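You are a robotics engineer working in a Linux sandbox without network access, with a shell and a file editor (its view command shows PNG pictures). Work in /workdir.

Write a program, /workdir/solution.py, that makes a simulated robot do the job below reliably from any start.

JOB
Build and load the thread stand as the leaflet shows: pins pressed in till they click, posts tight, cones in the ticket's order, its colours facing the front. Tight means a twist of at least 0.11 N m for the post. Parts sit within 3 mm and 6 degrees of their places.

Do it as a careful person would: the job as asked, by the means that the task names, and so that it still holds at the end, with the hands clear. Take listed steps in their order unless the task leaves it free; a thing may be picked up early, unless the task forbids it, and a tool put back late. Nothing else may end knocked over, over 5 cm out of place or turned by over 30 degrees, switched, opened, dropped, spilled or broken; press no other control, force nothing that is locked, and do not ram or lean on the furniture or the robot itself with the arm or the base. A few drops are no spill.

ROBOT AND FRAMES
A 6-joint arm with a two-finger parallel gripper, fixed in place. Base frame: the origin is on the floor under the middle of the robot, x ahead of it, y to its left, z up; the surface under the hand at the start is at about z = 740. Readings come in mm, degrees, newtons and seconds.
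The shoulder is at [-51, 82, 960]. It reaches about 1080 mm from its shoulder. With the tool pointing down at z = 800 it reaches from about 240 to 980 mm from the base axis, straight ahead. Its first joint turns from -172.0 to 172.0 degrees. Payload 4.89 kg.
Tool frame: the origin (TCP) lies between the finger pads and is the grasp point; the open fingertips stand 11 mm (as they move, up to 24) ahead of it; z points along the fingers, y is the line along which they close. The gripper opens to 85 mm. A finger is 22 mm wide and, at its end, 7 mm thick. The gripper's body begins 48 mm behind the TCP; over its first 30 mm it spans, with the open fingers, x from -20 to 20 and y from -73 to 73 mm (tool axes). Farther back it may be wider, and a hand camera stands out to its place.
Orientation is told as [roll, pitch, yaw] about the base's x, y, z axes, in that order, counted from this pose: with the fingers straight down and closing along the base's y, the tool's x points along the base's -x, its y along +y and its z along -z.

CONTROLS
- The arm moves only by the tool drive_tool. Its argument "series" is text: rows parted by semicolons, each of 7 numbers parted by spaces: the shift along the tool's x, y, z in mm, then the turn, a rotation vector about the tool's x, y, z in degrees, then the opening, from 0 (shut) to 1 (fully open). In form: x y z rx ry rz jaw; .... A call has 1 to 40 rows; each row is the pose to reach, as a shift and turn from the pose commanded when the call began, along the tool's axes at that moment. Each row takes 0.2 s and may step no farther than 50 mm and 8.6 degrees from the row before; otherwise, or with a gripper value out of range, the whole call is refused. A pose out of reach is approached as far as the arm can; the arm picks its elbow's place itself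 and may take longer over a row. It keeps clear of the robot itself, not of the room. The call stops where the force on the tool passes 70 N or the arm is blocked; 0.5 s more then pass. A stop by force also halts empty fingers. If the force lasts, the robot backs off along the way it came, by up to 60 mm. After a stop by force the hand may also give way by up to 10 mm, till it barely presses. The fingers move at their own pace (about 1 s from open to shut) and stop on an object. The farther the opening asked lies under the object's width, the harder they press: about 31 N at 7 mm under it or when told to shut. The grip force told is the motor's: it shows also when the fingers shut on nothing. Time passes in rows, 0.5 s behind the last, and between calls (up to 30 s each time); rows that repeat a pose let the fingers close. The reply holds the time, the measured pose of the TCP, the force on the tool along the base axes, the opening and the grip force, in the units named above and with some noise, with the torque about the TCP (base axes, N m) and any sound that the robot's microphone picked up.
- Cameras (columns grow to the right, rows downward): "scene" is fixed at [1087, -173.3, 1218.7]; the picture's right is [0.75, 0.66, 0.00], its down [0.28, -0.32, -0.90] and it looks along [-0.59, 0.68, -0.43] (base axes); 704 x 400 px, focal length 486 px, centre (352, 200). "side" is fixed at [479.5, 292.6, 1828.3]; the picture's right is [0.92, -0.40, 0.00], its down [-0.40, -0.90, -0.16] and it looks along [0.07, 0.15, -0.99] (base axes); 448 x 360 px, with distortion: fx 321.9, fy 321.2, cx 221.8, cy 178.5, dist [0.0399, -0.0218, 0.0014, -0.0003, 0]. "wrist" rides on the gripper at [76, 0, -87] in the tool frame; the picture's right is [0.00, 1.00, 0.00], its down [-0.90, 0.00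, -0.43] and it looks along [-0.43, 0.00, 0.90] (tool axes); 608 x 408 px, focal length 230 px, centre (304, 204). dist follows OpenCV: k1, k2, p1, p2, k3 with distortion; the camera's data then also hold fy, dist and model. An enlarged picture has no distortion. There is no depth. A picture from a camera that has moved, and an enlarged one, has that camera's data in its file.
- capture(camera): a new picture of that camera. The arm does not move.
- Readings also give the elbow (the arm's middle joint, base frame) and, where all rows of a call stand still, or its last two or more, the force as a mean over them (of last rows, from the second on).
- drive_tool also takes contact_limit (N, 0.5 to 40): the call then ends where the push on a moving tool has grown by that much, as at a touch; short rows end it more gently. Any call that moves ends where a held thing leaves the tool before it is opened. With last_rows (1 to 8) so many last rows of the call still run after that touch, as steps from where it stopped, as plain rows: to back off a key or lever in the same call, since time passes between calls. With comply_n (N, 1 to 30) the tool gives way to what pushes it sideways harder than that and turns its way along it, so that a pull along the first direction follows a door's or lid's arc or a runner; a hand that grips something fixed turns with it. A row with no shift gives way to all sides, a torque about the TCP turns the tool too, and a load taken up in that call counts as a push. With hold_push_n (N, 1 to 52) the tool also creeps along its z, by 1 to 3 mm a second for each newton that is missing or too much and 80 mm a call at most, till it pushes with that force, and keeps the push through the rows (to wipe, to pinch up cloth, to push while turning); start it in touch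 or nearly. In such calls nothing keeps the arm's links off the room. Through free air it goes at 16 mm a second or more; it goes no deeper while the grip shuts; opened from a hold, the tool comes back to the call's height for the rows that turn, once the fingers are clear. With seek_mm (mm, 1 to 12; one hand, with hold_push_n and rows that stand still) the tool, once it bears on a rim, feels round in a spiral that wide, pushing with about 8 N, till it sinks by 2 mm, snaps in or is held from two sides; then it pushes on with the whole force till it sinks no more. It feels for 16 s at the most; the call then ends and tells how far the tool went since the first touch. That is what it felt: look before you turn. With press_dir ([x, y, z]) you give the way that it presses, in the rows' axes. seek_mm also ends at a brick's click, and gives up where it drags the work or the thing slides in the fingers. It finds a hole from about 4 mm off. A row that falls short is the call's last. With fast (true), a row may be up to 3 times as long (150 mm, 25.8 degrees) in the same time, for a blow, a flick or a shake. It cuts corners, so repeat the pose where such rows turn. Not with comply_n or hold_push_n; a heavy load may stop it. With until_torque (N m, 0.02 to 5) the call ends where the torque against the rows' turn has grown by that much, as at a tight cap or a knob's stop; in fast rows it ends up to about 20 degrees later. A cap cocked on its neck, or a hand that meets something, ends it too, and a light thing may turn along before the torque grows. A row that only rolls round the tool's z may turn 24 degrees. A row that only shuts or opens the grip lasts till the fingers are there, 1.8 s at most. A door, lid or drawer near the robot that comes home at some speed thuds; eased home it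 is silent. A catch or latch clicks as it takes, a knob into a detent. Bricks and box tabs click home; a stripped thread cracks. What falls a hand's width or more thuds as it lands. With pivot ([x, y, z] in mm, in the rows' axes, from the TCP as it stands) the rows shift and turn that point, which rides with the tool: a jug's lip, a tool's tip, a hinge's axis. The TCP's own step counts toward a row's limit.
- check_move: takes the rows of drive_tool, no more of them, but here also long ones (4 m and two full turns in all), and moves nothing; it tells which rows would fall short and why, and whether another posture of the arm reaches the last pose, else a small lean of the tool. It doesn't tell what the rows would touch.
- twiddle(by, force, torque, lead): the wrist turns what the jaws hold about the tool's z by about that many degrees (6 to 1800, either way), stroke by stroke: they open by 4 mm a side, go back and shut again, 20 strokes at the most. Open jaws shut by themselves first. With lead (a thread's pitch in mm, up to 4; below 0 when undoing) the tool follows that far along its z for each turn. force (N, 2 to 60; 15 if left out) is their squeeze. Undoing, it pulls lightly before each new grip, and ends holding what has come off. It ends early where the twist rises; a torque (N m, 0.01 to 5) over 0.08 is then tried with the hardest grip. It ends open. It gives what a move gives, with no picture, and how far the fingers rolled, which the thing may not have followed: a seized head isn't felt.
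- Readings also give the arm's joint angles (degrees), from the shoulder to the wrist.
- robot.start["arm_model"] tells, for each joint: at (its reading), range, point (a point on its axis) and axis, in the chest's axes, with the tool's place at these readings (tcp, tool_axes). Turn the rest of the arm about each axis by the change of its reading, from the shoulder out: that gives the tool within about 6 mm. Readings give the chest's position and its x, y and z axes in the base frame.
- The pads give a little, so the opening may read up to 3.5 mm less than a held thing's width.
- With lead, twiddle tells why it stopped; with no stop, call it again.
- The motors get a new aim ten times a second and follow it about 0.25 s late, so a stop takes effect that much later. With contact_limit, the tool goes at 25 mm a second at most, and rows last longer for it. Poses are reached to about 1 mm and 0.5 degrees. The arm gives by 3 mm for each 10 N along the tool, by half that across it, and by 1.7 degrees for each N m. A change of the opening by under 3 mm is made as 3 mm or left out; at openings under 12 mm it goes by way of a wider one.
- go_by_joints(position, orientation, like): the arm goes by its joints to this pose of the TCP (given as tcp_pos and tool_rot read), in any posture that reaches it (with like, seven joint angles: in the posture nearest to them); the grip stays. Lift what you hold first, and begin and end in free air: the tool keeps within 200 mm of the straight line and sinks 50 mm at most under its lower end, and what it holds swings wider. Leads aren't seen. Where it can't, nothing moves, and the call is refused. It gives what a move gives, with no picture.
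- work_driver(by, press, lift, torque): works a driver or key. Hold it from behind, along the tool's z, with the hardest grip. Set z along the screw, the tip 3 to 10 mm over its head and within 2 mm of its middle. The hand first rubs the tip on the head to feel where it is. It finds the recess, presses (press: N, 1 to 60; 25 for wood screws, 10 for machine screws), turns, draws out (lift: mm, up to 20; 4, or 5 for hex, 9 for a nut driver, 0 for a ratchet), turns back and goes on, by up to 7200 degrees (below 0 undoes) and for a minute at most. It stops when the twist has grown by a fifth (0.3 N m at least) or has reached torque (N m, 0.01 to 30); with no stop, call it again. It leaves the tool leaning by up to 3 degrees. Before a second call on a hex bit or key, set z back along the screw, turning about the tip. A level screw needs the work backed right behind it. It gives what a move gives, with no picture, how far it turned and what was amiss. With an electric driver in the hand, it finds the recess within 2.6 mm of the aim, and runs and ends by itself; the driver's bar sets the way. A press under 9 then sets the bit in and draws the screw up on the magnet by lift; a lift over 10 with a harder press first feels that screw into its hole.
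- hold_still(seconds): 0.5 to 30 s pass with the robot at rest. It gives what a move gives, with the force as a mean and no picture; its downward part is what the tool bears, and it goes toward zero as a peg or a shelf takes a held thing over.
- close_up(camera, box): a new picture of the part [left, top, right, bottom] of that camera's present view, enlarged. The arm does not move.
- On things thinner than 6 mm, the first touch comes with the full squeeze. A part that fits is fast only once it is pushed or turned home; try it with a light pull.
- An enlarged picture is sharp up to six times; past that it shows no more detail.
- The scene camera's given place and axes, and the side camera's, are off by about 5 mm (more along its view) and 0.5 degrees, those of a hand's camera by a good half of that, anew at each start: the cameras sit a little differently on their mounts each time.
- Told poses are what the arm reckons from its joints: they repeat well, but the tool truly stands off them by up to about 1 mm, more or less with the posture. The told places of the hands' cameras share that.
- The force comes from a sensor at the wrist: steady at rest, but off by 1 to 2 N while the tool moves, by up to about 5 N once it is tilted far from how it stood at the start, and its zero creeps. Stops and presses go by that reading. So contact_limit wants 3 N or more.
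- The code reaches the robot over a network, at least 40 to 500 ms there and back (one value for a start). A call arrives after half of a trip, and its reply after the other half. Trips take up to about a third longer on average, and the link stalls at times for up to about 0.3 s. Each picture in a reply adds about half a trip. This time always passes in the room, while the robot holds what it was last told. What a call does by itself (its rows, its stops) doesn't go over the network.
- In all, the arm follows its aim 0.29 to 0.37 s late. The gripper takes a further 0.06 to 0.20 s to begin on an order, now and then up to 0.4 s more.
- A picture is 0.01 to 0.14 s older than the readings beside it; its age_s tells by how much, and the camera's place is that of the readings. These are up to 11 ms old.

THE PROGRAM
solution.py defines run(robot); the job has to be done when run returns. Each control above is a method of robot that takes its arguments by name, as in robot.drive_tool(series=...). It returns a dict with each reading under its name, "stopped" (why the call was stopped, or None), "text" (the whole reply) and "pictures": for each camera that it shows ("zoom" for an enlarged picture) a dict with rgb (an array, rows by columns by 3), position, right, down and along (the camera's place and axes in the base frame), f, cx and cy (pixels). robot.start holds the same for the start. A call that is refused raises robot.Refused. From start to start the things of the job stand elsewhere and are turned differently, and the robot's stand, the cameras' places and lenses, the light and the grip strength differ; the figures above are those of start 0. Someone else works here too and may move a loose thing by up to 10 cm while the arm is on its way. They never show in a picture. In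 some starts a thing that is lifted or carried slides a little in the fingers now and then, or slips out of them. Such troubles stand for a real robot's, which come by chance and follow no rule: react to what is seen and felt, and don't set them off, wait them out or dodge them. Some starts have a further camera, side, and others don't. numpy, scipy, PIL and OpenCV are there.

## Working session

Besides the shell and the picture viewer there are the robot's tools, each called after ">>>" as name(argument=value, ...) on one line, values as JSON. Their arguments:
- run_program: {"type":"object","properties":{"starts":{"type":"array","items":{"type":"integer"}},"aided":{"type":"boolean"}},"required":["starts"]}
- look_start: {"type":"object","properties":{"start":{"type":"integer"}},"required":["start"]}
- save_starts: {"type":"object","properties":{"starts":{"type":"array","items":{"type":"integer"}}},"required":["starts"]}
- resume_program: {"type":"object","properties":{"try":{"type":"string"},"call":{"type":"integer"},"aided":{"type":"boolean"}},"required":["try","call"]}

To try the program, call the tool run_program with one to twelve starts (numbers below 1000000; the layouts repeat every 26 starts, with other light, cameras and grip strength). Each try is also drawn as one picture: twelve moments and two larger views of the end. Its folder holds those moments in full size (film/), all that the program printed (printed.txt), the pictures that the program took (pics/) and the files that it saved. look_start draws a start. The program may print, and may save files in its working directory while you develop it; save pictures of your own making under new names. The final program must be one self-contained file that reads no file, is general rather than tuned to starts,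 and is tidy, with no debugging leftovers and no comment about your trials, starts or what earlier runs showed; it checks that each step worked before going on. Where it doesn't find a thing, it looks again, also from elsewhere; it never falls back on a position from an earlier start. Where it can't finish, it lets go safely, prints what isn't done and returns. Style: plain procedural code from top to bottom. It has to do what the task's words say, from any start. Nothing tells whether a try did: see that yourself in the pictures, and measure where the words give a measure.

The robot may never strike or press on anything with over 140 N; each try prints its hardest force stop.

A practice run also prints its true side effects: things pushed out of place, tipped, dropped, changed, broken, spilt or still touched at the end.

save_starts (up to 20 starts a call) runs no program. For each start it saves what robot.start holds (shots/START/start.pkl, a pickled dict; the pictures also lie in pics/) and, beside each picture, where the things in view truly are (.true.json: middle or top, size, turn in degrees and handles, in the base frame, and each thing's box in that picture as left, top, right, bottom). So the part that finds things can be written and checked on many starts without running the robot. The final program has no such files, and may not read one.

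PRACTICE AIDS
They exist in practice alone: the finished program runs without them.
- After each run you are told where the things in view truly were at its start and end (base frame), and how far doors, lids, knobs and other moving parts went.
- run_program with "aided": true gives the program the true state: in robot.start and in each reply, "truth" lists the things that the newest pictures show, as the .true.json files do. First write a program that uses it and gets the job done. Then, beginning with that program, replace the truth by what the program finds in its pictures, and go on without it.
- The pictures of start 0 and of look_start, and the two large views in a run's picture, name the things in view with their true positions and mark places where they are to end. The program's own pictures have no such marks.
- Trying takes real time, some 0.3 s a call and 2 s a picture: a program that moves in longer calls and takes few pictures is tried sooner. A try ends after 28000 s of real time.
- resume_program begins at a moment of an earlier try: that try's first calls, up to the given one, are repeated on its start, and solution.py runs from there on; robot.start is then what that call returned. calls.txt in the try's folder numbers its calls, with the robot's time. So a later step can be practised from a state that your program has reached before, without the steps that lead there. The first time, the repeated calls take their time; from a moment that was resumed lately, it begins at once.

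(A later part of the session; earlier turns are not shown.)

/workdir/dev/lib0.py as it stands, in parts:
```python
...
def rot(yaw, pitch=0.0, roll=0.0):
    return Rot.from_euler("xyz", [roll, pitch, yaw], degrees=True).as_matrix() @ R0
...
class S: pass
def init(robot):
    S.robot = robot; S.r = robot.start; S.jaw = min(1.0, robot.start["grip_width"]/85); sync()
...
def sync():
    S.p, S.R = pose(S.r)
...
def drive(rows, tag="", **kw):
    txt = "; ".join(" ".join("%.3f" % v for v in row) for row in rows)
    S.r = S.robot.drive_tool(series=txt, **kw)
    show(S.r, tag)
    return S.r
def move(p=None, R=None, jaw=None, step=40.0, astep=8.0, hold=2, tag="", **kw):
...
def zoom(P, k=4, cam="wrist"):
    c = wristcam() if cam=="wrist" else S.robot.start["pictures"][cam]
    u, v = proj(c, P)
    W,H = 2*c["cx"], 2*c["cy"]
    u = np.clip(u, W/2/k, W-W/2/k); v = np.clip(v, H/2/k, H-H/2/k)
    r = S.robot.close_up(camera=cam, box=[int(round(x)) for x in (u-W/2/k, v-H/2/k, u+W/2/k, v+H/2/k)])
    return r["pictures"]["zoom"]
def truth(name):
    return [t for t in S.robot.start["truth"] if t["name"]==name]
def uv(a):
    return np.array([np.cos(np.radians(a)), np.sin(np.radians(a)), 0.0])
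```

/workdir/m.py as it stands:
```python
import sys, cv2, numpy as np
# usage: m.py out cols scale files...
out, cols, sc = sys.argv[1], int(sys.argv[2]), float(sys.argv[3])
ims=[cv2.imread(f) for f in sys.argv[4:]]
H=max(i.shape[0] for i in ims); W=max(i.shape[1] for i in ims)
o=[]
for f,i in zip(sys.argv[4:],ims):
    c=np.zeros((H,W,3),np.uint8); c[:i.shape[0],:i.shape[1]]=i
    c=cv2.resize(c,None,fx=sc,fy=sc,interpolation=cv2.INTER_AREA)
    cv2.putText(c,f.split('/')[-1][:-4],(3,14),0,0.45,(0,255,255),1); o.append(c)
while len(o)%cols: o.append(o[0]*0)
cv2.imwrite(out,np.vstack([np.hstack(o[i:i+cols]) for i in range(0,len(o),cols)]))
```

View /workdir/pics/a.png

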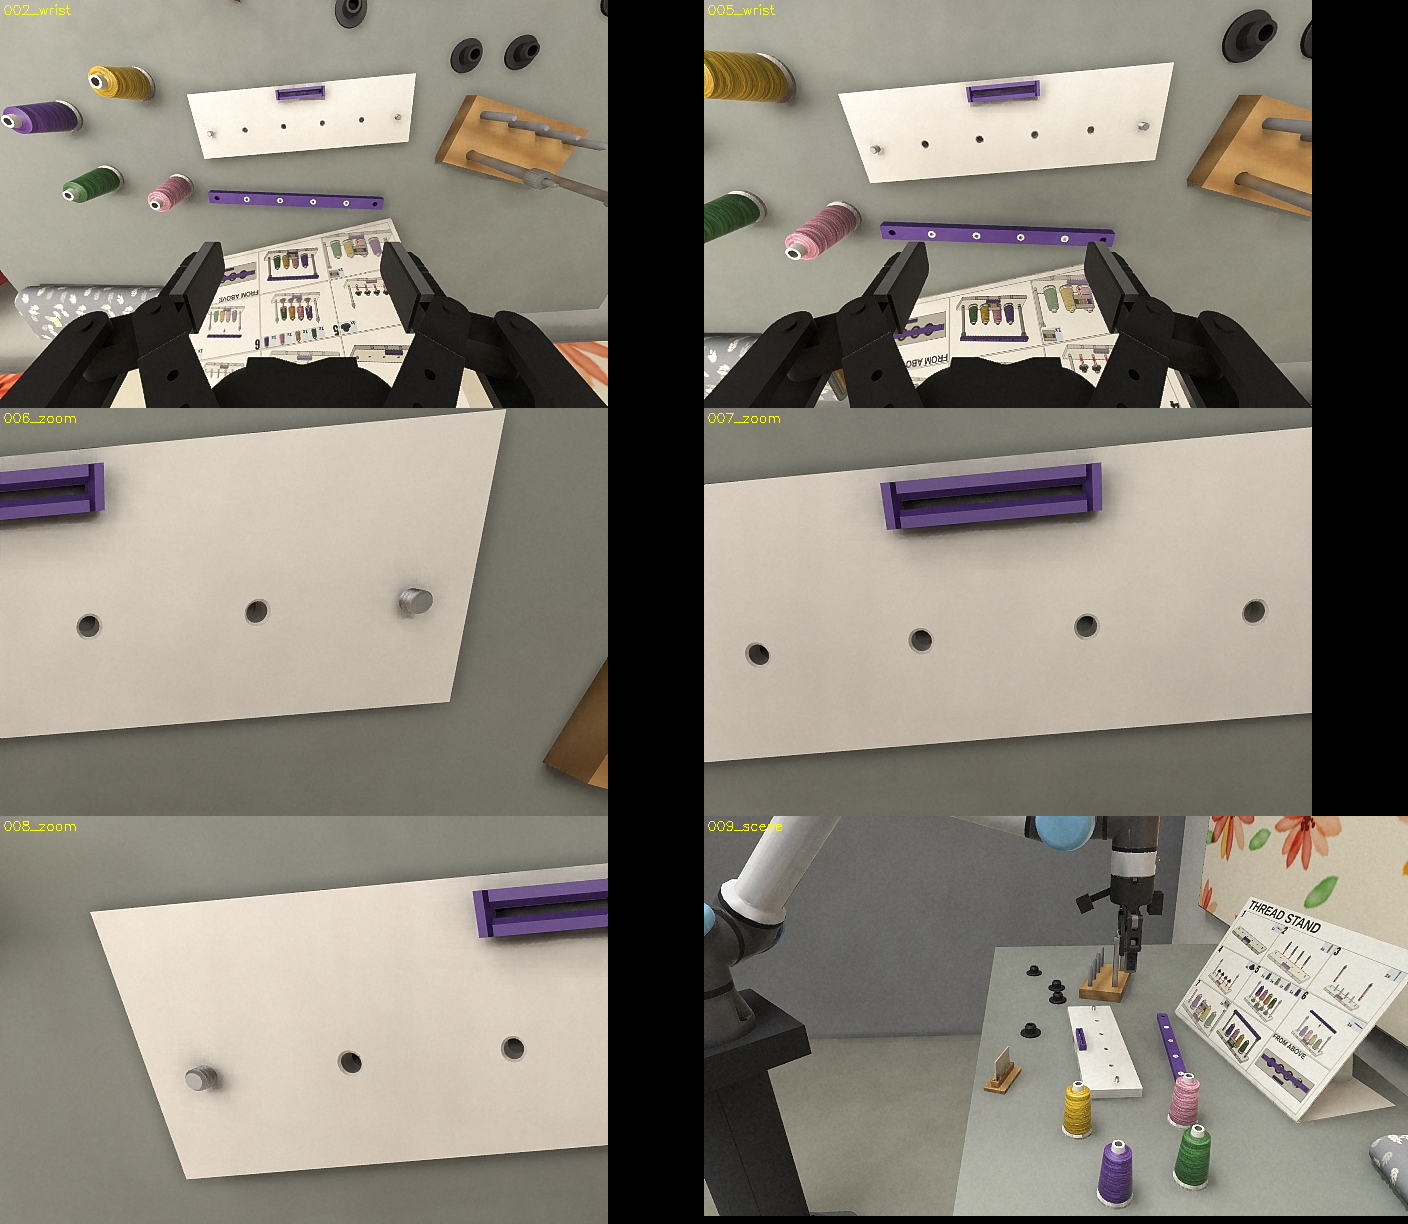

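View /workdir/pics/b.png

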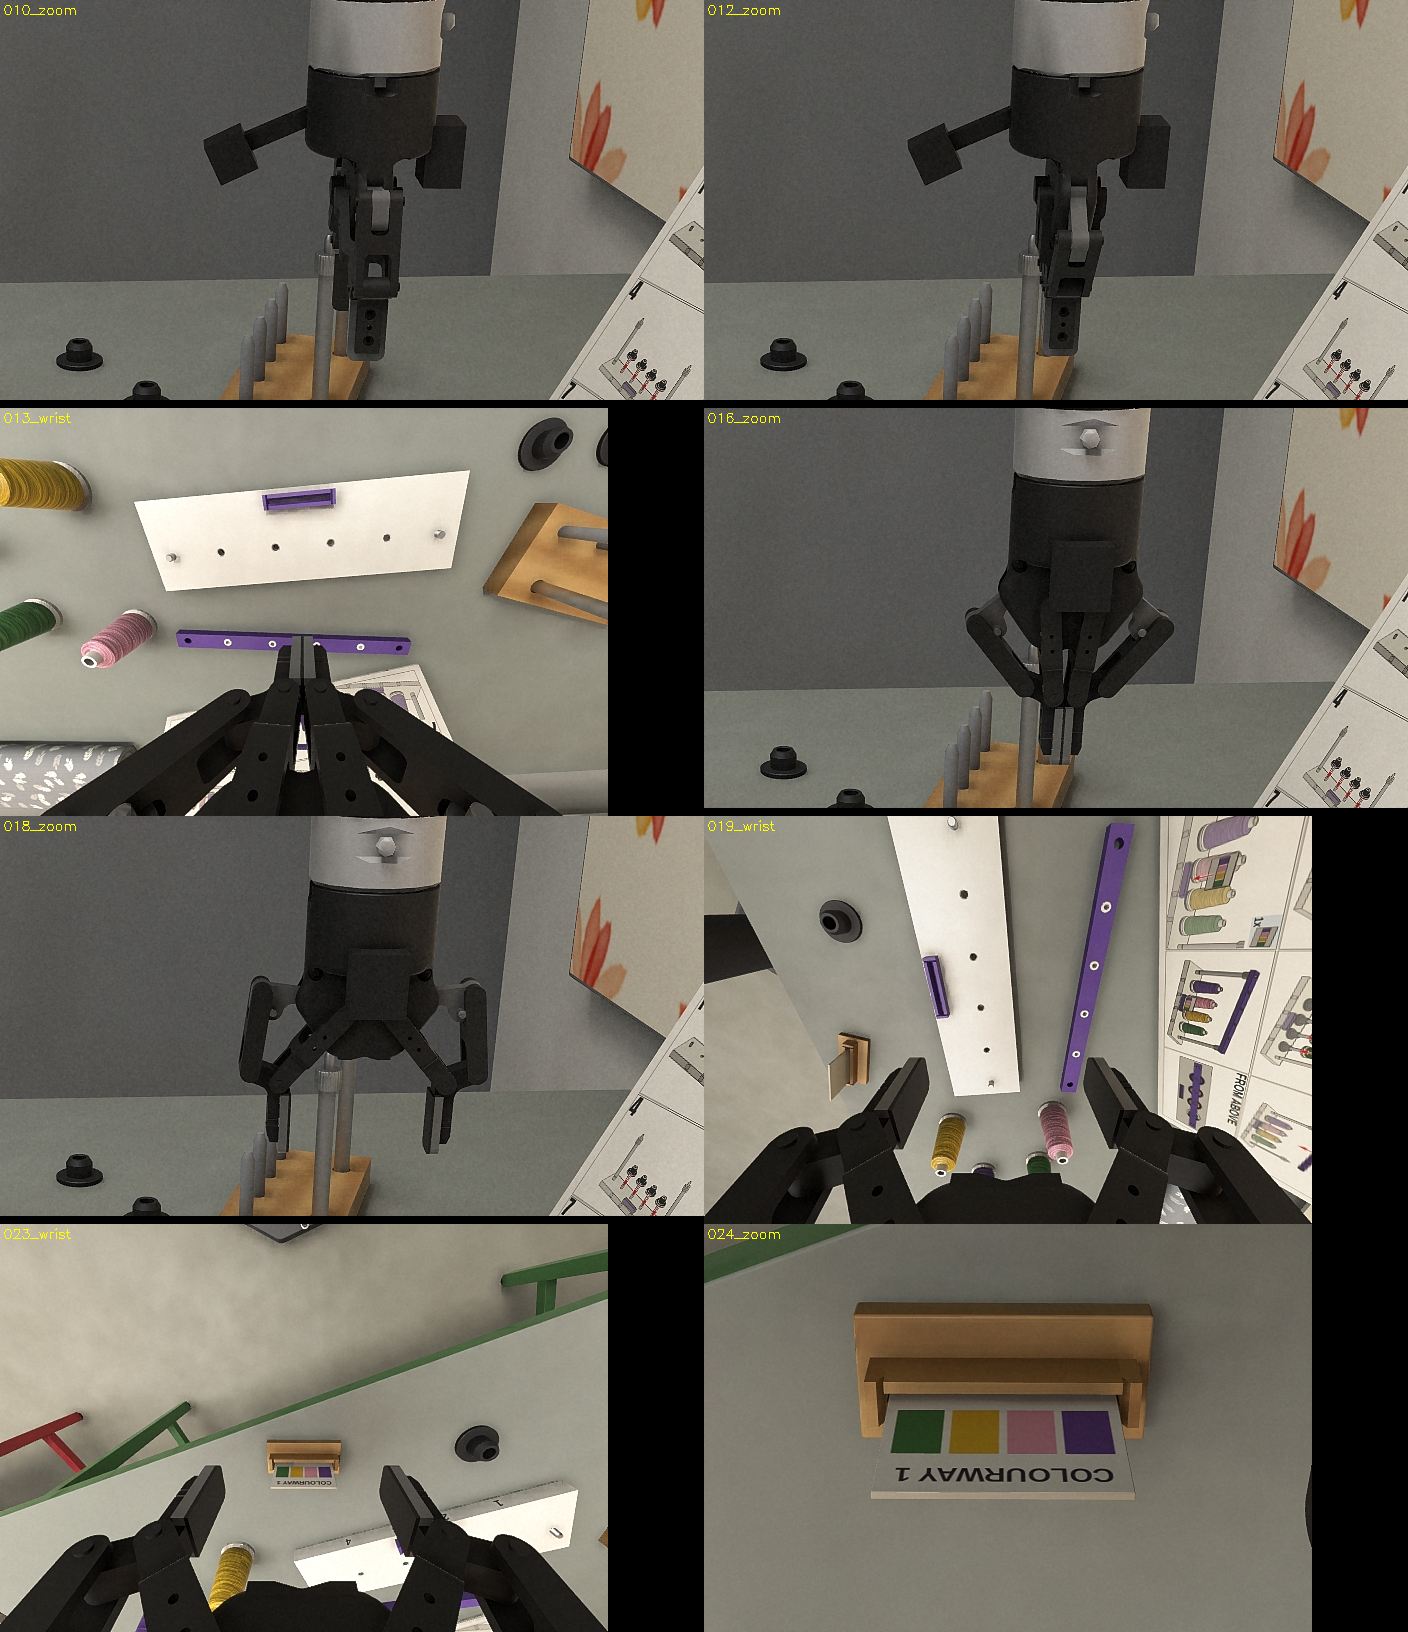

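```bash
cd /workdir && cat > dev/tri.py <<'EOF'
import json, numpy as np, cv2
def load(f):
    d=json.load(open(f+'.json')); d={k:(np.array(v) if isinstance(v,list) else v) for k,v in d.items()}
    d['rgb']=cv2.imread(f+'.png')[:,:,::-1].copy(); return d
def ray(c,u,v):
    r=c['along']+c['right']*(u-c['cx'])/c['f']+c['down']*(v-c['cy'])/c['f']; return r/np.linalg.norm(r)
def onz(c,u,v,z):
    r=ray(c,u,v); return c['position']+r*(z-c['position'][2])/r[2]
def tri(*obs):
    A=np.zeros((3,3));b=np.zeros(3)
    for c,u,v in obs:
        r=ray(c,u,v);M=np.eye(3)-np.outer(r,r);A+=M;b+=M@c['position']
    return np.linalg.solve(A,b)
EOF
cat > /tmp/t.py <<'EOF'
import sys; sys.path.insert(0,'/workdir/dev')
from tri import *
np.set_printoptions(precision=1,suppress=True)
P='/workdir/runs/004_start0/pics/'
a=load(P+'002_wrist');b=load(P+'005_wrist');c=load(P+'019_wrist');z6=load(P+'006_zoom');z7=load(P+'007_zoom');z8=load(P+'008_zoom')
print(tri((z7,549,203),(c,260,78)), tri((z7,382,218),(c,269,141)), tri((z7,216,232),(c,276,191)), tri((z7,54,246),(c,282,234)))
for z in (756,758,760):
    H=[onz(z7,549,203,z),onz(z7,382,218,z),onz(z7,216,232,z),onz(z7,54,246,z)]
    print(z,H,np.linalg.norm(H[0]-H[3])/3)
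z=756
H=[onz(z7,549,203,z),onz(z7,382,218,z),onz(z7,216,232,z),onz(z7,54,246,z)]
C=np.mean(H,0);u=H[3]-H[0];u/=np.linalg.norm(u);w=np.array([-u[1],u[0],0]);print(C,np.degrees(np.arctan2(u[1],u[0])))
L=lambda p:np.array([(p-C)@u,(p-C)@w,p[2]])
print('corners',L(onz(z6,505,1,z)),L(onz(z6,450,294,z)),L(onz(z8,91,96,z)),L(onz(z8,188,363,z)))
for zz in (764,766,768,770): print('stud',zz,L(onz(z6,420,193,zz)),L(onz(z8,196,263,zz)))
for zz in (766,768,770,772): print('slot',zz,[L(onz(z7,*p,zz)) for p in ((177,75),(397,55),(398,101),(184,121))])
print('slot tri',L(tri((z7,397,55),(c,219,141))),L(tri((z7,177,75),(c,231,202))))
print('hole d',np.linalg.norm(onz(z7,369,218,z)-onz(z7,394,218,z)),np.linalg.norm(onz(z7,371,218,z)-onz(z7,392,218,z)))
print('stud d',np.linalg.norm(onz(z6,408,193,768)-onz(z6,433,193,768)))
EOF
python3 /tmp/t.py
```

```text
[530.  587.2 763.9] [572.6 544.3 766.1] [614.6 501.7 765.1] [656.1 459.7 768.5]
756 [array([530.2, 589.8, 756. ]), array([574.1, 546.1, 756. ]), array([618.1, 501.7, 756. ]), array([662. , 457.7, 756. ])] 62.20359701741074
758 [array([530.5, 589.1, 758. ]), array([574. , 545.8, 758. ]), array([617.7, 501.7, 758. ]), array([661.2, 458. , 758. ])] 61.73572490746405
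760 [array([530.7, 588.4, 760. ]), array([573.9, 545.4, 760. ]), array([617.3, 501.6, 760. ]), array([660.5, 458.3, 760. ])] 61.26785279751737
[596.1 523.8 756. ] -45.08519723128247
corners [-171.   -57.9  756. ] [-171.8   41.   756. ] [170.9 -58.3 756. ] [170.9  40.8 756. ]
stud 764 [-149.     0.1  764. ] [149.2  -0.1 764. ]
stud 766 [-147.9   -0.2  766. ] [148.   -0.4 766. ]
stud 768 [-146.8   -0.5  768. ] [146.8  -0.8 768. ]
stud 770 [-145.7   -0.9  770. ] [145.6  -1.1 770. ]
slot 766 [array([ 35.7, -53.1, 766. ]), array([-37. , -52.9, 766. ]), array([-37. , -39.2, 766. ]), array([ 35.6, -39.2, 766. ])]
slot 768 [array([ 35.4, -53.1, 768. ]), array([-36.8, -52.8, 768. ]), array([-36.8, -39.2, 768. ]), array([ 35.3, -39.2, 768. ])]
slot 770 [array([ 35.1, -53. , 770. ]), array([-36.5, -52.7, 770. ]), array([-36.5, -39.3, 770. ]), array([ 35. , -39.2, 770. ])]
slot 772 [array([ 34.8, -52.9, 772. ]), array([-36.3, -52.7, 772. ]), array([-36.3, -39.3, 772. ]), array([ 34.7, -39.3, 772. ])]
slot tri [-36.9 -53.3 774. ] [ 32.1 -53.7 780.3]
hole d 9.354861115022345 7.85808333558836
stud d 8.809638055994217
```

```bash
cd /workdir && cat > dev/e2.py <<'EOF'
def above(P, yaw, h, back=0.0):
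    "camera straight above P (plus back mm), TCP at height h"
    p = np.array([P[0],P[1],h]) + uv(yaw)*(76-back)
    move(p, rot(yaw))
def run(robot):
    init(robot)
    B = np.array([596., 524, 756])
    move([B[0],B[1],1050], rot(45))
    move([B[0],B[1],900])
    for yaw in (-45, 0, 45, 90, 135):
        move(R=rot(yaw), hold=3)
        zoom(B, 2)
    move([B[0],B[1],850], rot(45)); zoom(B, 1.6)
    move(B+[0,0,80]-uv(45)*20, rot(45)); zoom(B-uv(45)*46, 3)
    move(B+[0,0,80]-uv(45)*46, rot(-45)); zoom(B-uv(45)*46, 3)
    move(B+[0,0,80]-uv(45)*46+uv(-45)*76, rot(-45)); zoom(B-uv(45)*46, 3)
    move(B+[0,0,80]+uv(-45)*148-uv(45)*60, rot(45)); zoom(B+uv(-45)*148, 6)
    move(B+[0,0,220])
    pin = np.array(truth("spool pin")[2]["centre"]); post = np.array(truth("post")[1]["centre"])
    above(pin, 26, 970); robot.capture(camera="wrist"); zoom(pin, 2); zoom(pin, 6)
    above(post, 26, 970); zoom(post, 4)
    above(pin, 26, 970, 76); above(pin, 26, 870, 76); robot.capture(camera="wrist"); zoom(pin, 3)
    above(pin, 26, 970, 76)
    above(post, 26, 950, 76); zoom(post+[0,0,70], 3)
    seat = np.array(truth("cone seat")[2]["centre"])
    above(seat, 45, 950, 76); above(seat, 45, 830, 76); zoom(seat, 4); above(seat, 45, 830, 0); zoom(seat, 4)
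    above(seat, 45, 950, 76)
    cone = np.array(truth("embroidery cone")[2]["centre"])
    above(cone, 45, 950, 76); above(cone, 45, 870, 76); zoom(cone, 2.5); above(cone, 45, 870, 0); zoom(cone, 3)
    rail = np.array(truth("guide rail")[0]["centre"])
    above(rail, 45, 950, 76); above(rail, -52, 900, 76); zoom(rail, 1.2); zoom(rail+uv(-52)*-148, 5)
EOF
cat dev/lib0.py dev/e2.py > solution.py; sed -i 's/    show(S.r, tag)/    if tag: show(S.r, tag)/' dev/lib0.py solution.py
```

```text
(no output)
```

>>> run_program(starts=[0], aided=true)

```text
start 0: the program ran to its end; ended at 76 s after 51 calls; force stops 0; side effects: none; picture: runs/005_start0/film.png
truly, at the start (base frame, mm): cone seat middle [364.0, 647.0, 751.0], turned -101.0 degrees; embroidery cone middle [834.0, 222.0, 783.0], turned 48.0 degrees; cone seat middle [190.0, 746.0, 751.0], turned -74.0 degrees; embroidery cone middle [825.0, 421.0, 783.0], turned -34.0 degrees; cone seat middle [436.0, 476.0, 751.0], turned 117.0 degrees; embroidery cone middle [713.0, 293.0, 783.0], turned -99.0 degrees; cone seat middle [310.0, 705.0, 751.0], turned 165.0 degrees; embroidery cone middle [893.0, 315.0, 783.0], turned -93.0 degrees; guide rail middle [706.0, 602.0, 746.0], turned -52.0 degrees; colour ticket middle [527.0, 311.0, 772.0], turned -66.0 degrees; spool pin middle [337.0, 861.0, 788.0], turned -64.0 degrees; spool pin middle [359.0, 816.0, 788.0], turned -64.0 degrees; spool pin middle [381.0, 771.0, 788.0], turned -64.0 degrees; spool pin middle [402.0, 726.0, 788.0], turned -64.0 degrees; post middle [398.0, 874.0, 826.0], turned -64.0 degrees; post middle [450.0, 766.0, 826.0], turned -64.0 degrees
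truly, at the end (base frame, mm): cone seat middle [364.0, 647.0, 751.0], turned -101.0 degrees; embroidery cone middle [834.0, 222.0, 783.0], turned 48.0 degrees; cone seat middle [190.0, 746.0, 751.0], turned -74.0 degrees; embroidery cone middle [825.0, 421.0, 783.0], turned -34.0 degrees; cone seat middle [436.0, 476.0, 751.0], turned 117.0 degrees; embroidery cone middle [713.0, 293.0, 783.0], turned -99.0 degrees; cone seat middle [310.0, 705.0, 751.0], turned 165.0 degrees; embroidery cone middle [893.0, 315.0, 783.0], turned -93.0 degrees; guide rail middle [706.0, 602.0, 746.0], turned -52.0 degrees; colour ticket middle [527.0, 311.0, 772.0], turned -66.0 degrees; spool pin middle [337.0, 861.0, 788.0], turned -64.0 degrees; spool pin middle [359.0, 816.0, 788.0], turned -64.0 degrees; spool pin middle [381.0, 771.0, 788.0], turned -64.0 degrees; spool pin middle [402.0, 726.0, 788.0], turned -64.0 degrees; post middle [398.0, 874.0, 826.0], turned -64.0 degrees; post middle [450.0, 766.0, 826.0], turned -64.0 degrees
```

```bash
cd /workdir/runs/005_start0/pics; F=$(ls *.png | tail -n +4); echo $F; python3 /workdir/m.py /workdir/pics/a.png 2 1 $(echo $F | cut -d' ' -f7-14);  python3 /workdir/m.py /workdir/pics/b.png 2 1 $(echo $F | cut -d' ' -f15-24)
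```

```text
005_zoom.png 008_zoom.png 010_zoom.png 013_zoom.png 015_zoom.png 018_zoom.png 020_zoom.png 023_zoom.png 025_zoom.png 028_zoom.png 032_wrist.png 033_zoom.png 034_zoom.png 036_zoom.png 040_wrist.png 041_zoom.png 044_zoom.png 048_zoom.png 050_zoom.png 055_zoom.png 058_zoom.png 062_zoom.png 063_zoom.png
```

View /workdir/pics/a.png

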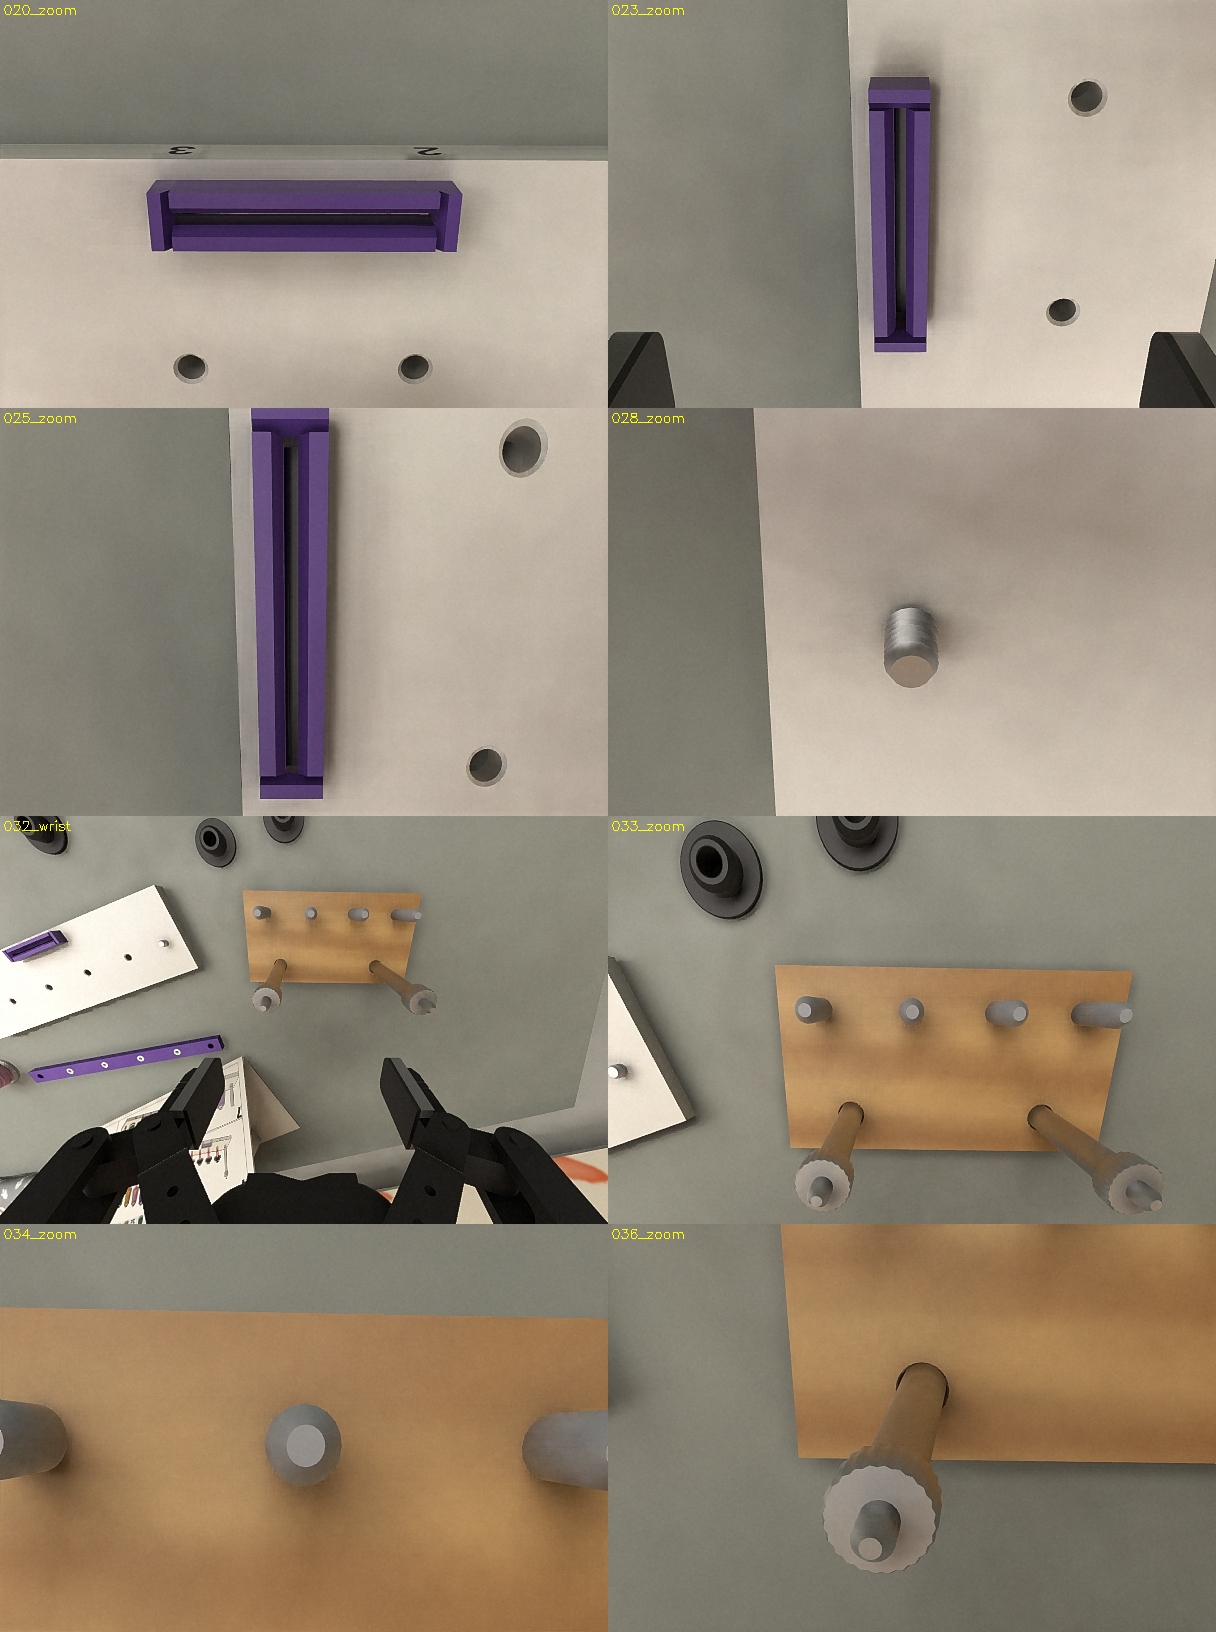

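View /workdir/pics/b.png

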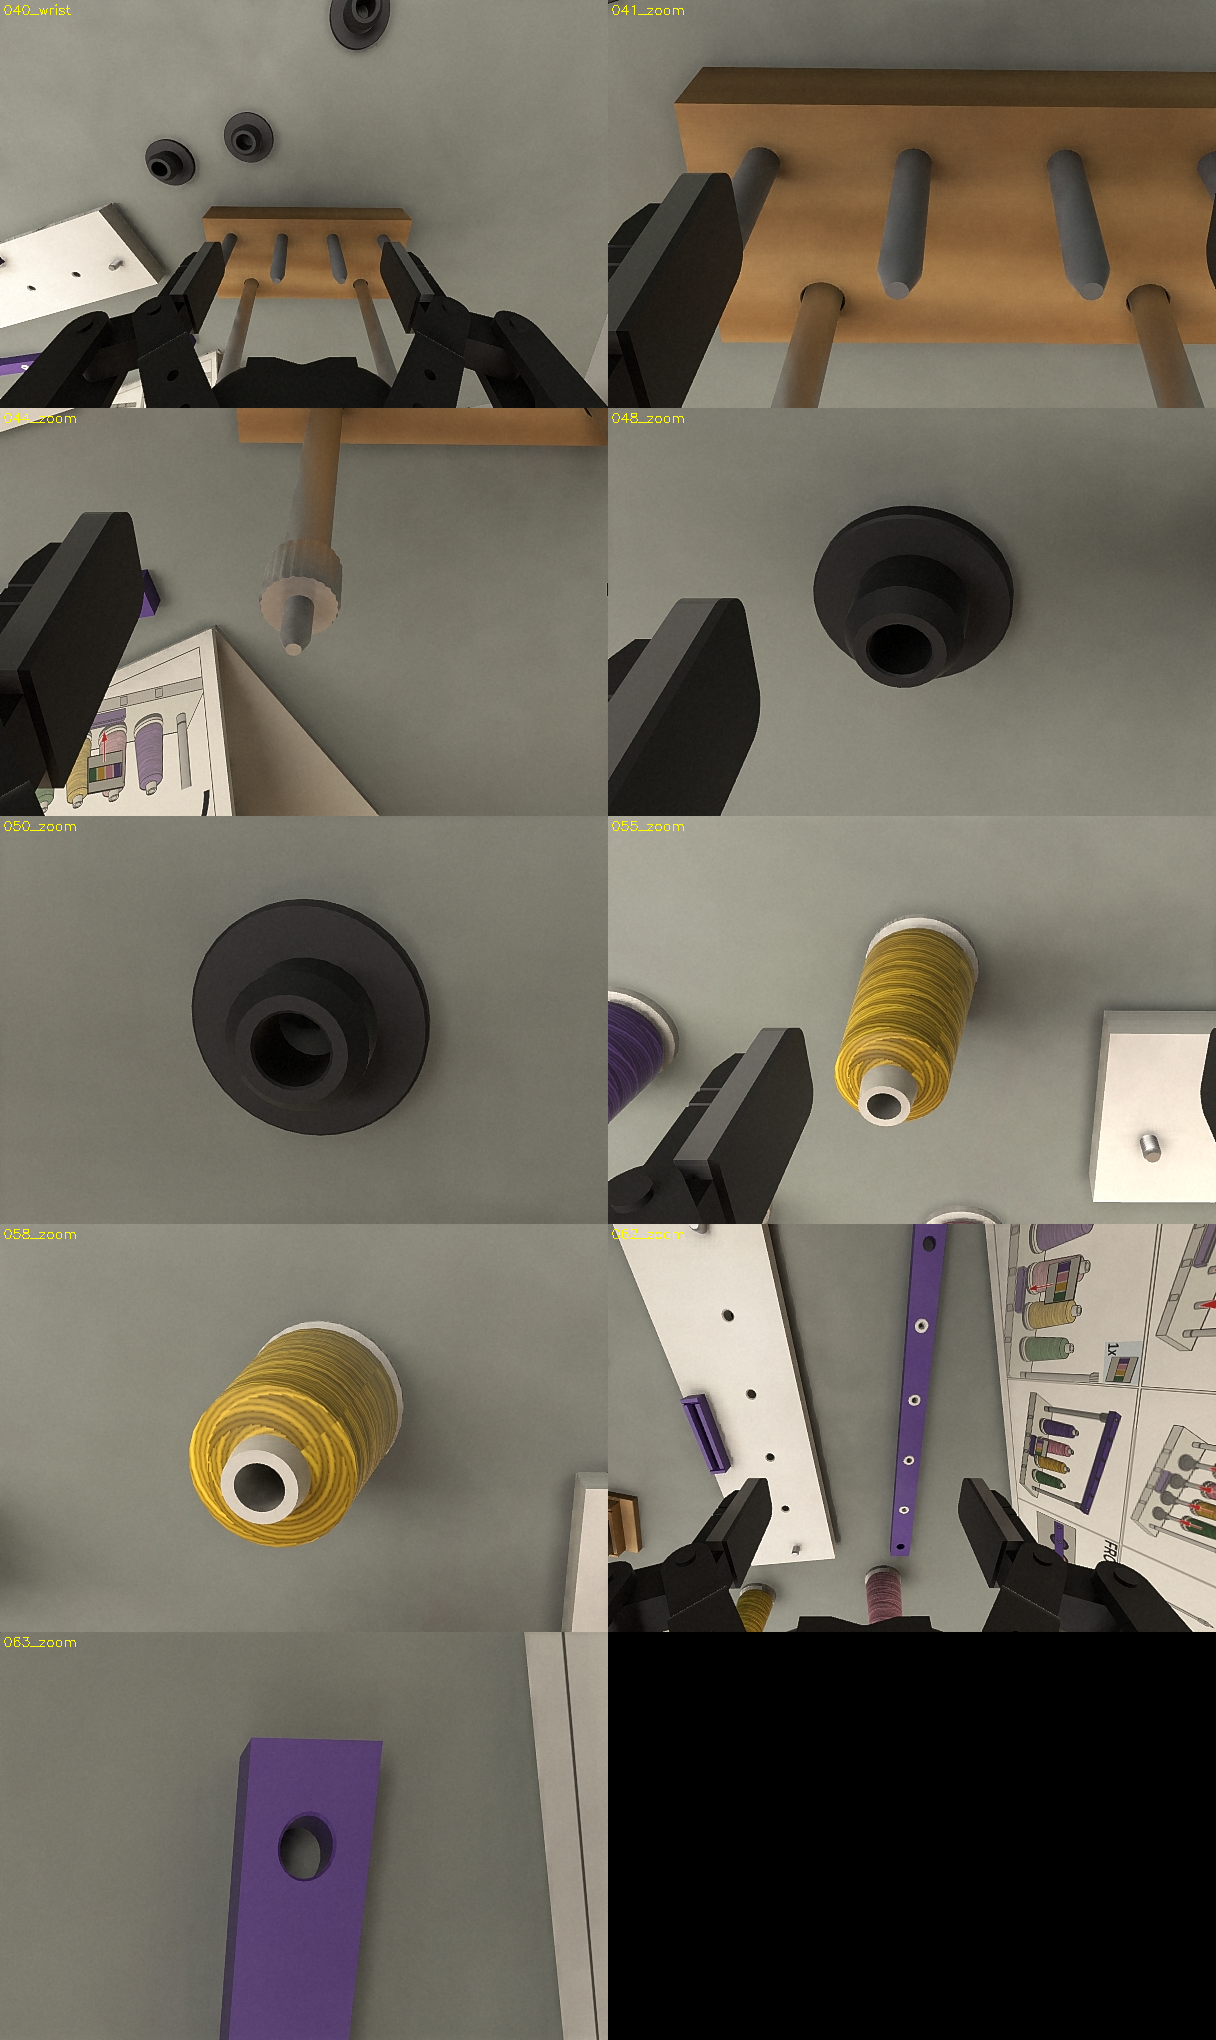

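```bash
cd /workdir && cat > /tmp/t.py <<'EOF'
import sys,glob; sys.path.insert(0,'/workdir/dev')
from tri import *
from scipy.optimize import least_squares
from scipy.spatial.transform import Rotation as Rot
from scipy.ndimage import map_coordinates
np.set_printoptions(precision=2,suppress=True,linewidth=150)
P='/workdir/runs/005_start0/pics/'
for n in ('028_zoom','032_wrist','036_zoom','040_wrist','044_zoom'):
    c=load(P+n); print(n,c['position'],c['along'])
def fix(c,x):
    A=np.stack([c['right'],c['down'],c['along']],1); c=dict(c)
    c['position']=c['position']+A@x[:3]; A=A@Rot.from_rotvec(x[3:6],degrees=True).as_matrix()
    c['right'],c['down'],c['along']=A.T; return c
def proj(c,P):
    d=P-c['position'];z=d@c['along']
    return np.stack([c['cx']+c['f']*(d@c['right'])/z,c['cy']+c['f']*(d@c['down'])/z],-1)
def samp(g,uv): return map_coordinates(g,[uv[...,1]-.5,uv[...,0]-.5],order=1,mode='nearest')
def hole(c,p):
    g=c['rgb'].astype(float).mean(2)
    p=p.copy()
    s=np.arange(-12,12.1,.25);X,Y=np.meshgrid(s,s)
    v=samp(g,proj(c,p+np.stack([X,Y,0*X],-1)));m=v<0.65*np.median(v)
    if m.sum()<300: return None
    p+= [X[m].mean(),Y[m].mean(),0]
    a=np.radians(np.arange(0,360,6));D=np.stack([np.cos(a),np.sin(a),0*a],1);r=np.arange(2.5,7,.05)
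    for it in range(2):
        uv=proj(c,p+D[:,None]*r[None,:,None])
        if uv.min()<1 or uv[...,0].max()>607 or uv[...,1].max()>407: return None
        v=samp(cv2.GaussianBlur(g,(0,0),.7),uv); d=np.gradient(v,axis=1)
        e=r[d.argmax(1)]
        f=least_squares(lambda q:q[2]+D[:,:2]@q[:2]-e,[0,0,4],loss='soft_l1',f_scale=.1)
        p[:2]+=f.x[:2]
    return p,f.x[2],np.std(f.fun)
obs=[]
for n in ('005','008','010','013','015','018','020','023','025'):
    c=load(P+n+'_zoom')
    for k,s in enumerate((-93,-31,31,93)):
        h=hole(c,np.array([596+s*.707,524-s*.707,755.]))
        if h: print(n,k,h); obs.append((c,s/62,proj(c,h[0])))
def res(x):
    return np.concatenate([(onz(fix(c,x),*uv,x[9])-(np.array([x[6],x[7],x[9]])+s*x[10]*np.array([np.cos(np.radians(x[8])),np.sin(np.radians(x[8])),0])))[:2] for c,s,uv in obs]+[x[:3]/2.5*.1,x[3:6]/.3*.1])
f=least_squares(res,[0,0,0,0,0,0,596,524,-45,755,62]);print(f.x,np.std(f.fun));print(np.sqrt(np.diag(np.linalg.inv(f.jac.T@f.jac)))*.1)
print(f.fun.reshape(-1,2))
np.save('/tmp/cal0.npy',f.x)
EOF
python3 /tmp/t.py
```

```text
028_zoom [603.7 322.5 923.6] [ 0.31  0.3  -0.9 ]
032_wrist [ 383.   763.  1056.3] [ 0.39  0.19 -0.9 ]
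036_zoom [ 392.8  759.8 1055.2] [ 0.39  0.2  -0.9 ]
040_wrist [256.3 731.6 954.1] [ 0.39  0.2  -0.9 ]
044_zoom [ 325.   726.1 1033.8] [ 0.39  0.2  -0.9 ]
005 1 (array([572.54, 542.49, 755.  ]), np.float64(3.822666753317281), np.float64(0.26678415238629694))
005 2 (array([616.78, 498.02, 755.  ]), np.float64(3.8139172302327804), np.float64(0.16777267890182385))
005 3 (array([661.07, 453.47, 755.  ]), np.float64(3.78232753350719), np.float64(0.18615770470445217))
008 0 (array([530.1 , 588.69, 755.  ]), np.float64(3.840033743283425), np.float64(0.15681299022753453))
008 1 (array([574.26, 544.4 , 755.  ]), np.float64(3.8535076995075968), np.float64(0.277902157946798))
008 2 (array([618.52, 500.01, 755.  ]), np.float64(3.8173676618896875), np.float64(0.27629355005412404))
008 3 (array([662.84, 455.47, 755.  ]), np.float64(3.840945116272039), np.float64(0.19755953368462656))
010 0 (array([530.46, 591.1 , 755.  ]), np.float64(3.847827706911415), np.float64(0.16742932116858558))
010 1 (array([574.75, 546.55, 755.  ]), np.float64(4.064751730994168), np.float64(0.24817677438380137))
010 2 (array([619.  , 502.17, 755.  ]), np.float64(4.171990521165878), np.float64(0.3061080726081788))
010 3 (array([663.01, 458.2 , 755.  ]), np.float64(3.8221875336279214), np.float64(0.2305692571969174))
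013 0 (array([528.11, 593.26, 755.  ]), np.float64(3.7959261553253687), np.float64(0.2788841583181189))
013 1 (array([572.45, 548.73, 755.  ]), np.float64(3.955006027797675), np.float64(0.2750538772937721))
013 2 (array([616.29, 504.31, 755.  ]), np.float64(3.9081631998704003), np.float64(0.2705375167567658))
013 3 (array([660.42, 459.93, 755.  ]), np.float64(3.885201597980367), np.float64(0.35201013572942397))
015 0 (array([525.51, 593.29, 755.  ]), np.float64(3.8230685832331366), np.float64(0.15124817084813677))
015 1 (array([570.  , 548.76, 755.  ]), np.float64(3.9490745848985713), np.float64(0.22746389992401397))
015 2 (array([614.02, 504.34, 755.  ]), np.float64(3.845487256599217), np.float64(0.14336184213870218))
018 0 (array([529.95, 591.42, 755.  ]), np.float64(3.887883144413179), np.float64(0.1888611606146711))
018 1 (array([574.19, 546.94, 755.  ]), np.float64(3.902996725176992), np.float64(0.16515999331137632))
018 2 (array([618.49, 502.43, 755.  ]), np.float64(3.8847508877892456), np.float64(0.29471067934186373))
018 3 (array([662.92, 457.98, 755.  ]), np.float64(3.836314187302981), np.float64(0.14565759303462722))
020 1 (array([574.24, 547.54, 755.  ]), np.float64(3.935511147439338), np.float64(0.23171504331460668))
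020 2 (array([618.7 , 503.05, 755.  ]), np.float64(3.91906963073564), np.float64(0.3780208252667775))
023 1 (array([573.2 , 543.03, 755.  ]), np.float64(3.8865041101958466), np.float64(0.3007377418385197))
023 2 (array([617.63, 498.51, 755.  ]), np.float64(3.8733537576793027), np.float64(0.3003616746955273))
025 2 (array([616.86, 499.46, 755.  ]), np.float64(3.8754401096766093), np.float64(0.30649152919668105))
[  0.19  -0.83  -1.15   0.26   0.25  -0.05 593.34 523.37 -45.02 757.88  61.9 ] 0.15065359835392017
[0.17 1.07 2.25 0.03 0.04 0.06 0.03 0.03 0.06 2.49 0.05]
[[-0.04  0.02]
 [ 0.01  0.01]
 [ 0.    0.05]
 [-0.16  0.14]
 [-0.1   0.11]
 [-0.09  0.12]
 [-0.14  0.12]
 [ 0.2  -0.01]
 [ 0.41 -0.31]
 [ 0.49 -0.35]
 [ 0.26  0.1 ]
 [-0.27  0.09]
 [-0.06 -0.01]
 [-0.33 -0.02]
 [-0.3  -0.01]
 [-0.02 -0.  ]
 [ 0.16  0.04]
 [-0.    0.09]
 [ 0.01 -0.02]
 [ 0.03 -0.14]
 [ 0.01 -0.18]
 [ 0.01 -0.06]
 [-0.14  0.14]
 [-0.1   0.17]
 [ 0.03 -0.06]
 [ 0.04 -0.01]
 [ 0.06 -0.02]
 [ 0.01 -0.03]
 [-0.05  0.09]
 [ 0.08 -0.02]]
```

```bash
cd /workdir && cat >> dev/lib0.py <<'EOF'
def stretch(p, R):
    W = np.array(p) - 242*R[:,2] - [60,0,960]
    a = np.arctan2(W[1],W[0]) - np.arcsin(134/np.hypot(W[0],W[1]))
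    n = np.array([-np.sin(a),np.cos(a),0]); d = np.cross(n,R[:,2]); d/=np.linalg.norm(d)
    return np.linalg.norm(W+100*d-134*n)
def jawmm(w): return w/85
def grip(w=0, tag="grip"):
    r = drive([[0,0,0,0,0,0,w/85]], tag); S.jaw=w/85; return r
def still(n=3, tag="", **kw):
    return drive([[0,0,0,0,0,0,S.jaw]]*n, tag, **kw)
def tr(name):
    r = S.robot.capture(camera="scene")
    print([ (t["centre"],t["yaw"],t["tilt"],t["foot_top_z"]) for t in r["truth"] if t["name"]==name])
B = np.array([593.3, 523.4, 758]); U = uv(-45.02); V = uv(44.98)
EOF
cat > dev/e3.py <<'EOF'
def run(robot):
    init(robot)
    pins = [np.array(t["centre"]) for t in truth("spool pin")]
    for k, (pin, s) in enumerate(zip(pins[::-1][:2], (93, 31))):
        move([pin[0],pin[1],960], rot(26), jaw=.4, tag="over")
        move([pin[0],pin[1],815], tag="down")
        grip(0)
        zoom(S.p-[0,0,40], 4)
        move(S.p+[0,0,40], step=10, tag="lift")
        zoom(S.p-[0,0,40], 4); zoom(S.p-[0,0,30], 6, "scene")
        H = B+U*s
        move([H[0],H[1],855], rot(45), tag="carry")
        move([H[0],H[1],825], tag="above")
        zoom(S.p-[0,0,55], 5); zoom(S.p-[0,0,50], 6, "scene")
        move([H[0],H[1],800], step=2, contact_limit=5, tag="touch")
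        zoom(S.p-[0,0,50], 6, "scene")
        still(3, "still")
        if k == 0:
            for f in (10, 20, 30, 40):
                still(10, "push %d" % f, hold_push_n=f); sync()
        else:
            still(10, "seek", hold_push_n=35, seek_mm=3); sync()
        zoom(S.p-[0,0,50], 6, "scene")
        still(3, "still")
        grip(34, "open"); sync()
        move([H[0],H[1],900], tag="up")
        tr("spool pin")
EOF
cat dev/lib0.py dev/e3.py > solution.py
```

```text
(no output)
```

>>> run_program(starts=[0], aided=true)

```text
start 0: the program ran to its end; ended at 70 s after 43 calls; force stops 0; side effects: none; picture: runs/006_start0/film.png
truly, at the start (base frame, mm): cone seat middle [364.0, 647.0, 751.0], turned -101.0 degrees; embroidery cone middle [834.0, 222.0, 783.0], turned 48.0 degrees; cone seat middle [190.0, 746.0, 751.0], turned -74.0 degrees; embroidery cone middle [825.0, 421.0, 783.0], turned -34.0 degrees; cone seat middle [436.0, 476.0, 751.0], turned 117.0 degrees; embroidery cone middle [713.0, 293.0, 783.0], turned -99.0 degrees; cone seat middle [310.0, 705.0, 751.0], turned 165.0 degrees; embroidery cone middle [893.0, 315.0, 783.0], turned -93.0 degrees; guide rail middle [706.0, 602.0, 746.0], turned -52.0 degrees; colour ticket middle [527.0, 311.0, 772.0], turned -66.0 degrees; spool pin middle [337.0, 861.0, 788.0], turned -64.0 degrees; spool pin middle [359.0, 816.0, 788.0], turned -64.0 degrees; spool pin middle [381.0, 771.0, 788.0], turned -64.0 degrees; spool pin middle [402.0, 726.0, 788.0], turned -64.0 degrees; post middle [398.0, 874.0, 826.0], turned -64.0 degrees; post middle [450.0, 766.0, 826.0], turned -64.0 degrees
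truly, at the end (base frame, mm): cone seat middle [364.0, 647.0, 751.0], turned -101.0 degrees; embroidery cone middle [834.0, 222.0, 783.0], turned 48.0 degrees; cone seat middle [190.0, 746.0, 751.0], turned -74.0 degrees; embroidery cone middle [825.0, 421.0, 783.0], turned -34.0 degrees; cone seat middle [436.0, 476.0, 751.0], turned 117.0 degrees; embroidery cone middle [713.0, 293.0, 783.0], turned -99.0 degrees; cone seat middle [310.0, 705.0, 751.0], turned 165.0 degrees; embroidery cone middle [893.0, 315.0, 783.0], turned -93.0 degrees; guide rail middle [706.0, 602.0, 746.0], turned -52.0 degrees; colour ticket middle [527.0, 311.0, 772.0], turned -66.0 degrees; spool pin middle [337.0, 861.0, 788.0], turned -64.0 degrees; spool pin middle [359.0, 816.0, 788.0], turned -64.0 degrees; spool pin middle [616.0, 501.0, 783.0], turned -45.0 degrees; spool pin middle [660.0, 458.0, 783.0], turned -46.0 degrees; post middle [398.0, 873.0, 826.0], turned -64.0 degrees; post middle [450.0, 765.0, 826.0], turned -64.0 degrees
ce': [0.5, -1.0, -2.1], 'torque': [-0.05, 0.01, 0.02], 'grip_width': 12.0, 'grasp_force': 31.2, 'stopped': "stopped in row 7: the force on the tool changed by as much as was asked; the commanded pose now lies on the row's line, as far along as the tool got"} [] ["joints allow a turn about the tool's z of: [180.0, -160.0]", "stopped in row 7: the force on the tool changed by as much as was asked; the commanded pose now lies on the row's line, as far along as the tool got"]
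still {'clock': 55.9, 'tcp_pos': [613.9, 499.2, 798.1], 'tool_rot': [0.1, 0.3, 45.0], 'force': [0.2, -1.6, -2.0], 'torque': [-0.08, 0.03, 0.02], 'grip_width': 12.0, 'grasp_force': 31.0, 'stopped': None} [] ['mean force: [0.34, -1.57, -2.11]', "joints allow a turn about the tool's z of: [180.0, -160.0]"]
seek {'clock': 64.1, 'tcp_pos': [613.6, 497.8, 789.9], 'tool_rot': [1.5, -3.1, 45.2], 'force': [-2.6, -3.3, 2.6], 'torque': [-0.22, 0.06, 0.01], 'grip_width': 12.0, 'grasp_force': 30.9, 'stopped': 'stopped in row 10: it sank and bears again, or is held from two sides; the commanded pose is now the measured one'} [] ['mean force: [-0.31, -0.86, 9.45]', "joints allow a turn about the tool's z of: [190.0, -160.0]", 'the tool went since the first touch: [-0.2, -1.5, -6.1]', 'heard: snap', 'stopped in row 10: it sank and bears again, or is held from two sides; the commanded pose is now the measured one']
still {'clock': 65.9, 'tcp_pos': [613.6, 497.8, 789.9], 'tool_rot': [1.4, -3.1, 45.3], 'force': [-2.6, -3.2, 1.8], 'torque': [-0.26, 0.04, 0.01], 'grip_width': 12.0, 'grasp_force': 30.7, 'stopped': None} [] ['mean force: [-2.5, -3.39, 1.71]', "joints allow a turn about the tool's z of: [190.0, -160.0]"]
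open {'clock': 68.2, 'tcp_pos': [613.6, 497.9, 789.9], 'tool_rot': [1.4, -3.0, 45.3], 'force': [-0.2, 0.5, 0.4], 'torque': [-0.09, -0.01, 0.02], 'grip_width': 34.4, 'grasp_force': 0.0, 'stopped': None} [] ['mean force: [-0.17, 0.33, 0.37]', "joints allow a turn about the tool's z of: [190.0, -160.0]"]
up {'clock': 70.0, 'tcp_pos': [614.8, 500.7, 899.7], 'tool_rot': [1.4, -3.4, 45.3], 'force': [0.0, 0.3, 0.3], 'torque': [-0.04, -0.01, 0.0], 'grip_width': 34.4, 'grasp_force': 0.1, 'stopped': None} [] ['mean force: [0.06, 0.17, 0.71]', "joints allow a turn about the tool's z of: [190.0, -160.0]"]
[([337.0, 861.0, 788.0], -64.0, 0, [754.0, 823.0]), ([359.0, 816.0, 788.0], -64.0, 0, [754.0, 823.0]), ([616.0, 501.0, 783.0], -45.0, 1, [748.0, 817.0]), ([660.0, 458.0, 783.0], -46.0, 0, [748.0, 817.0])]
```

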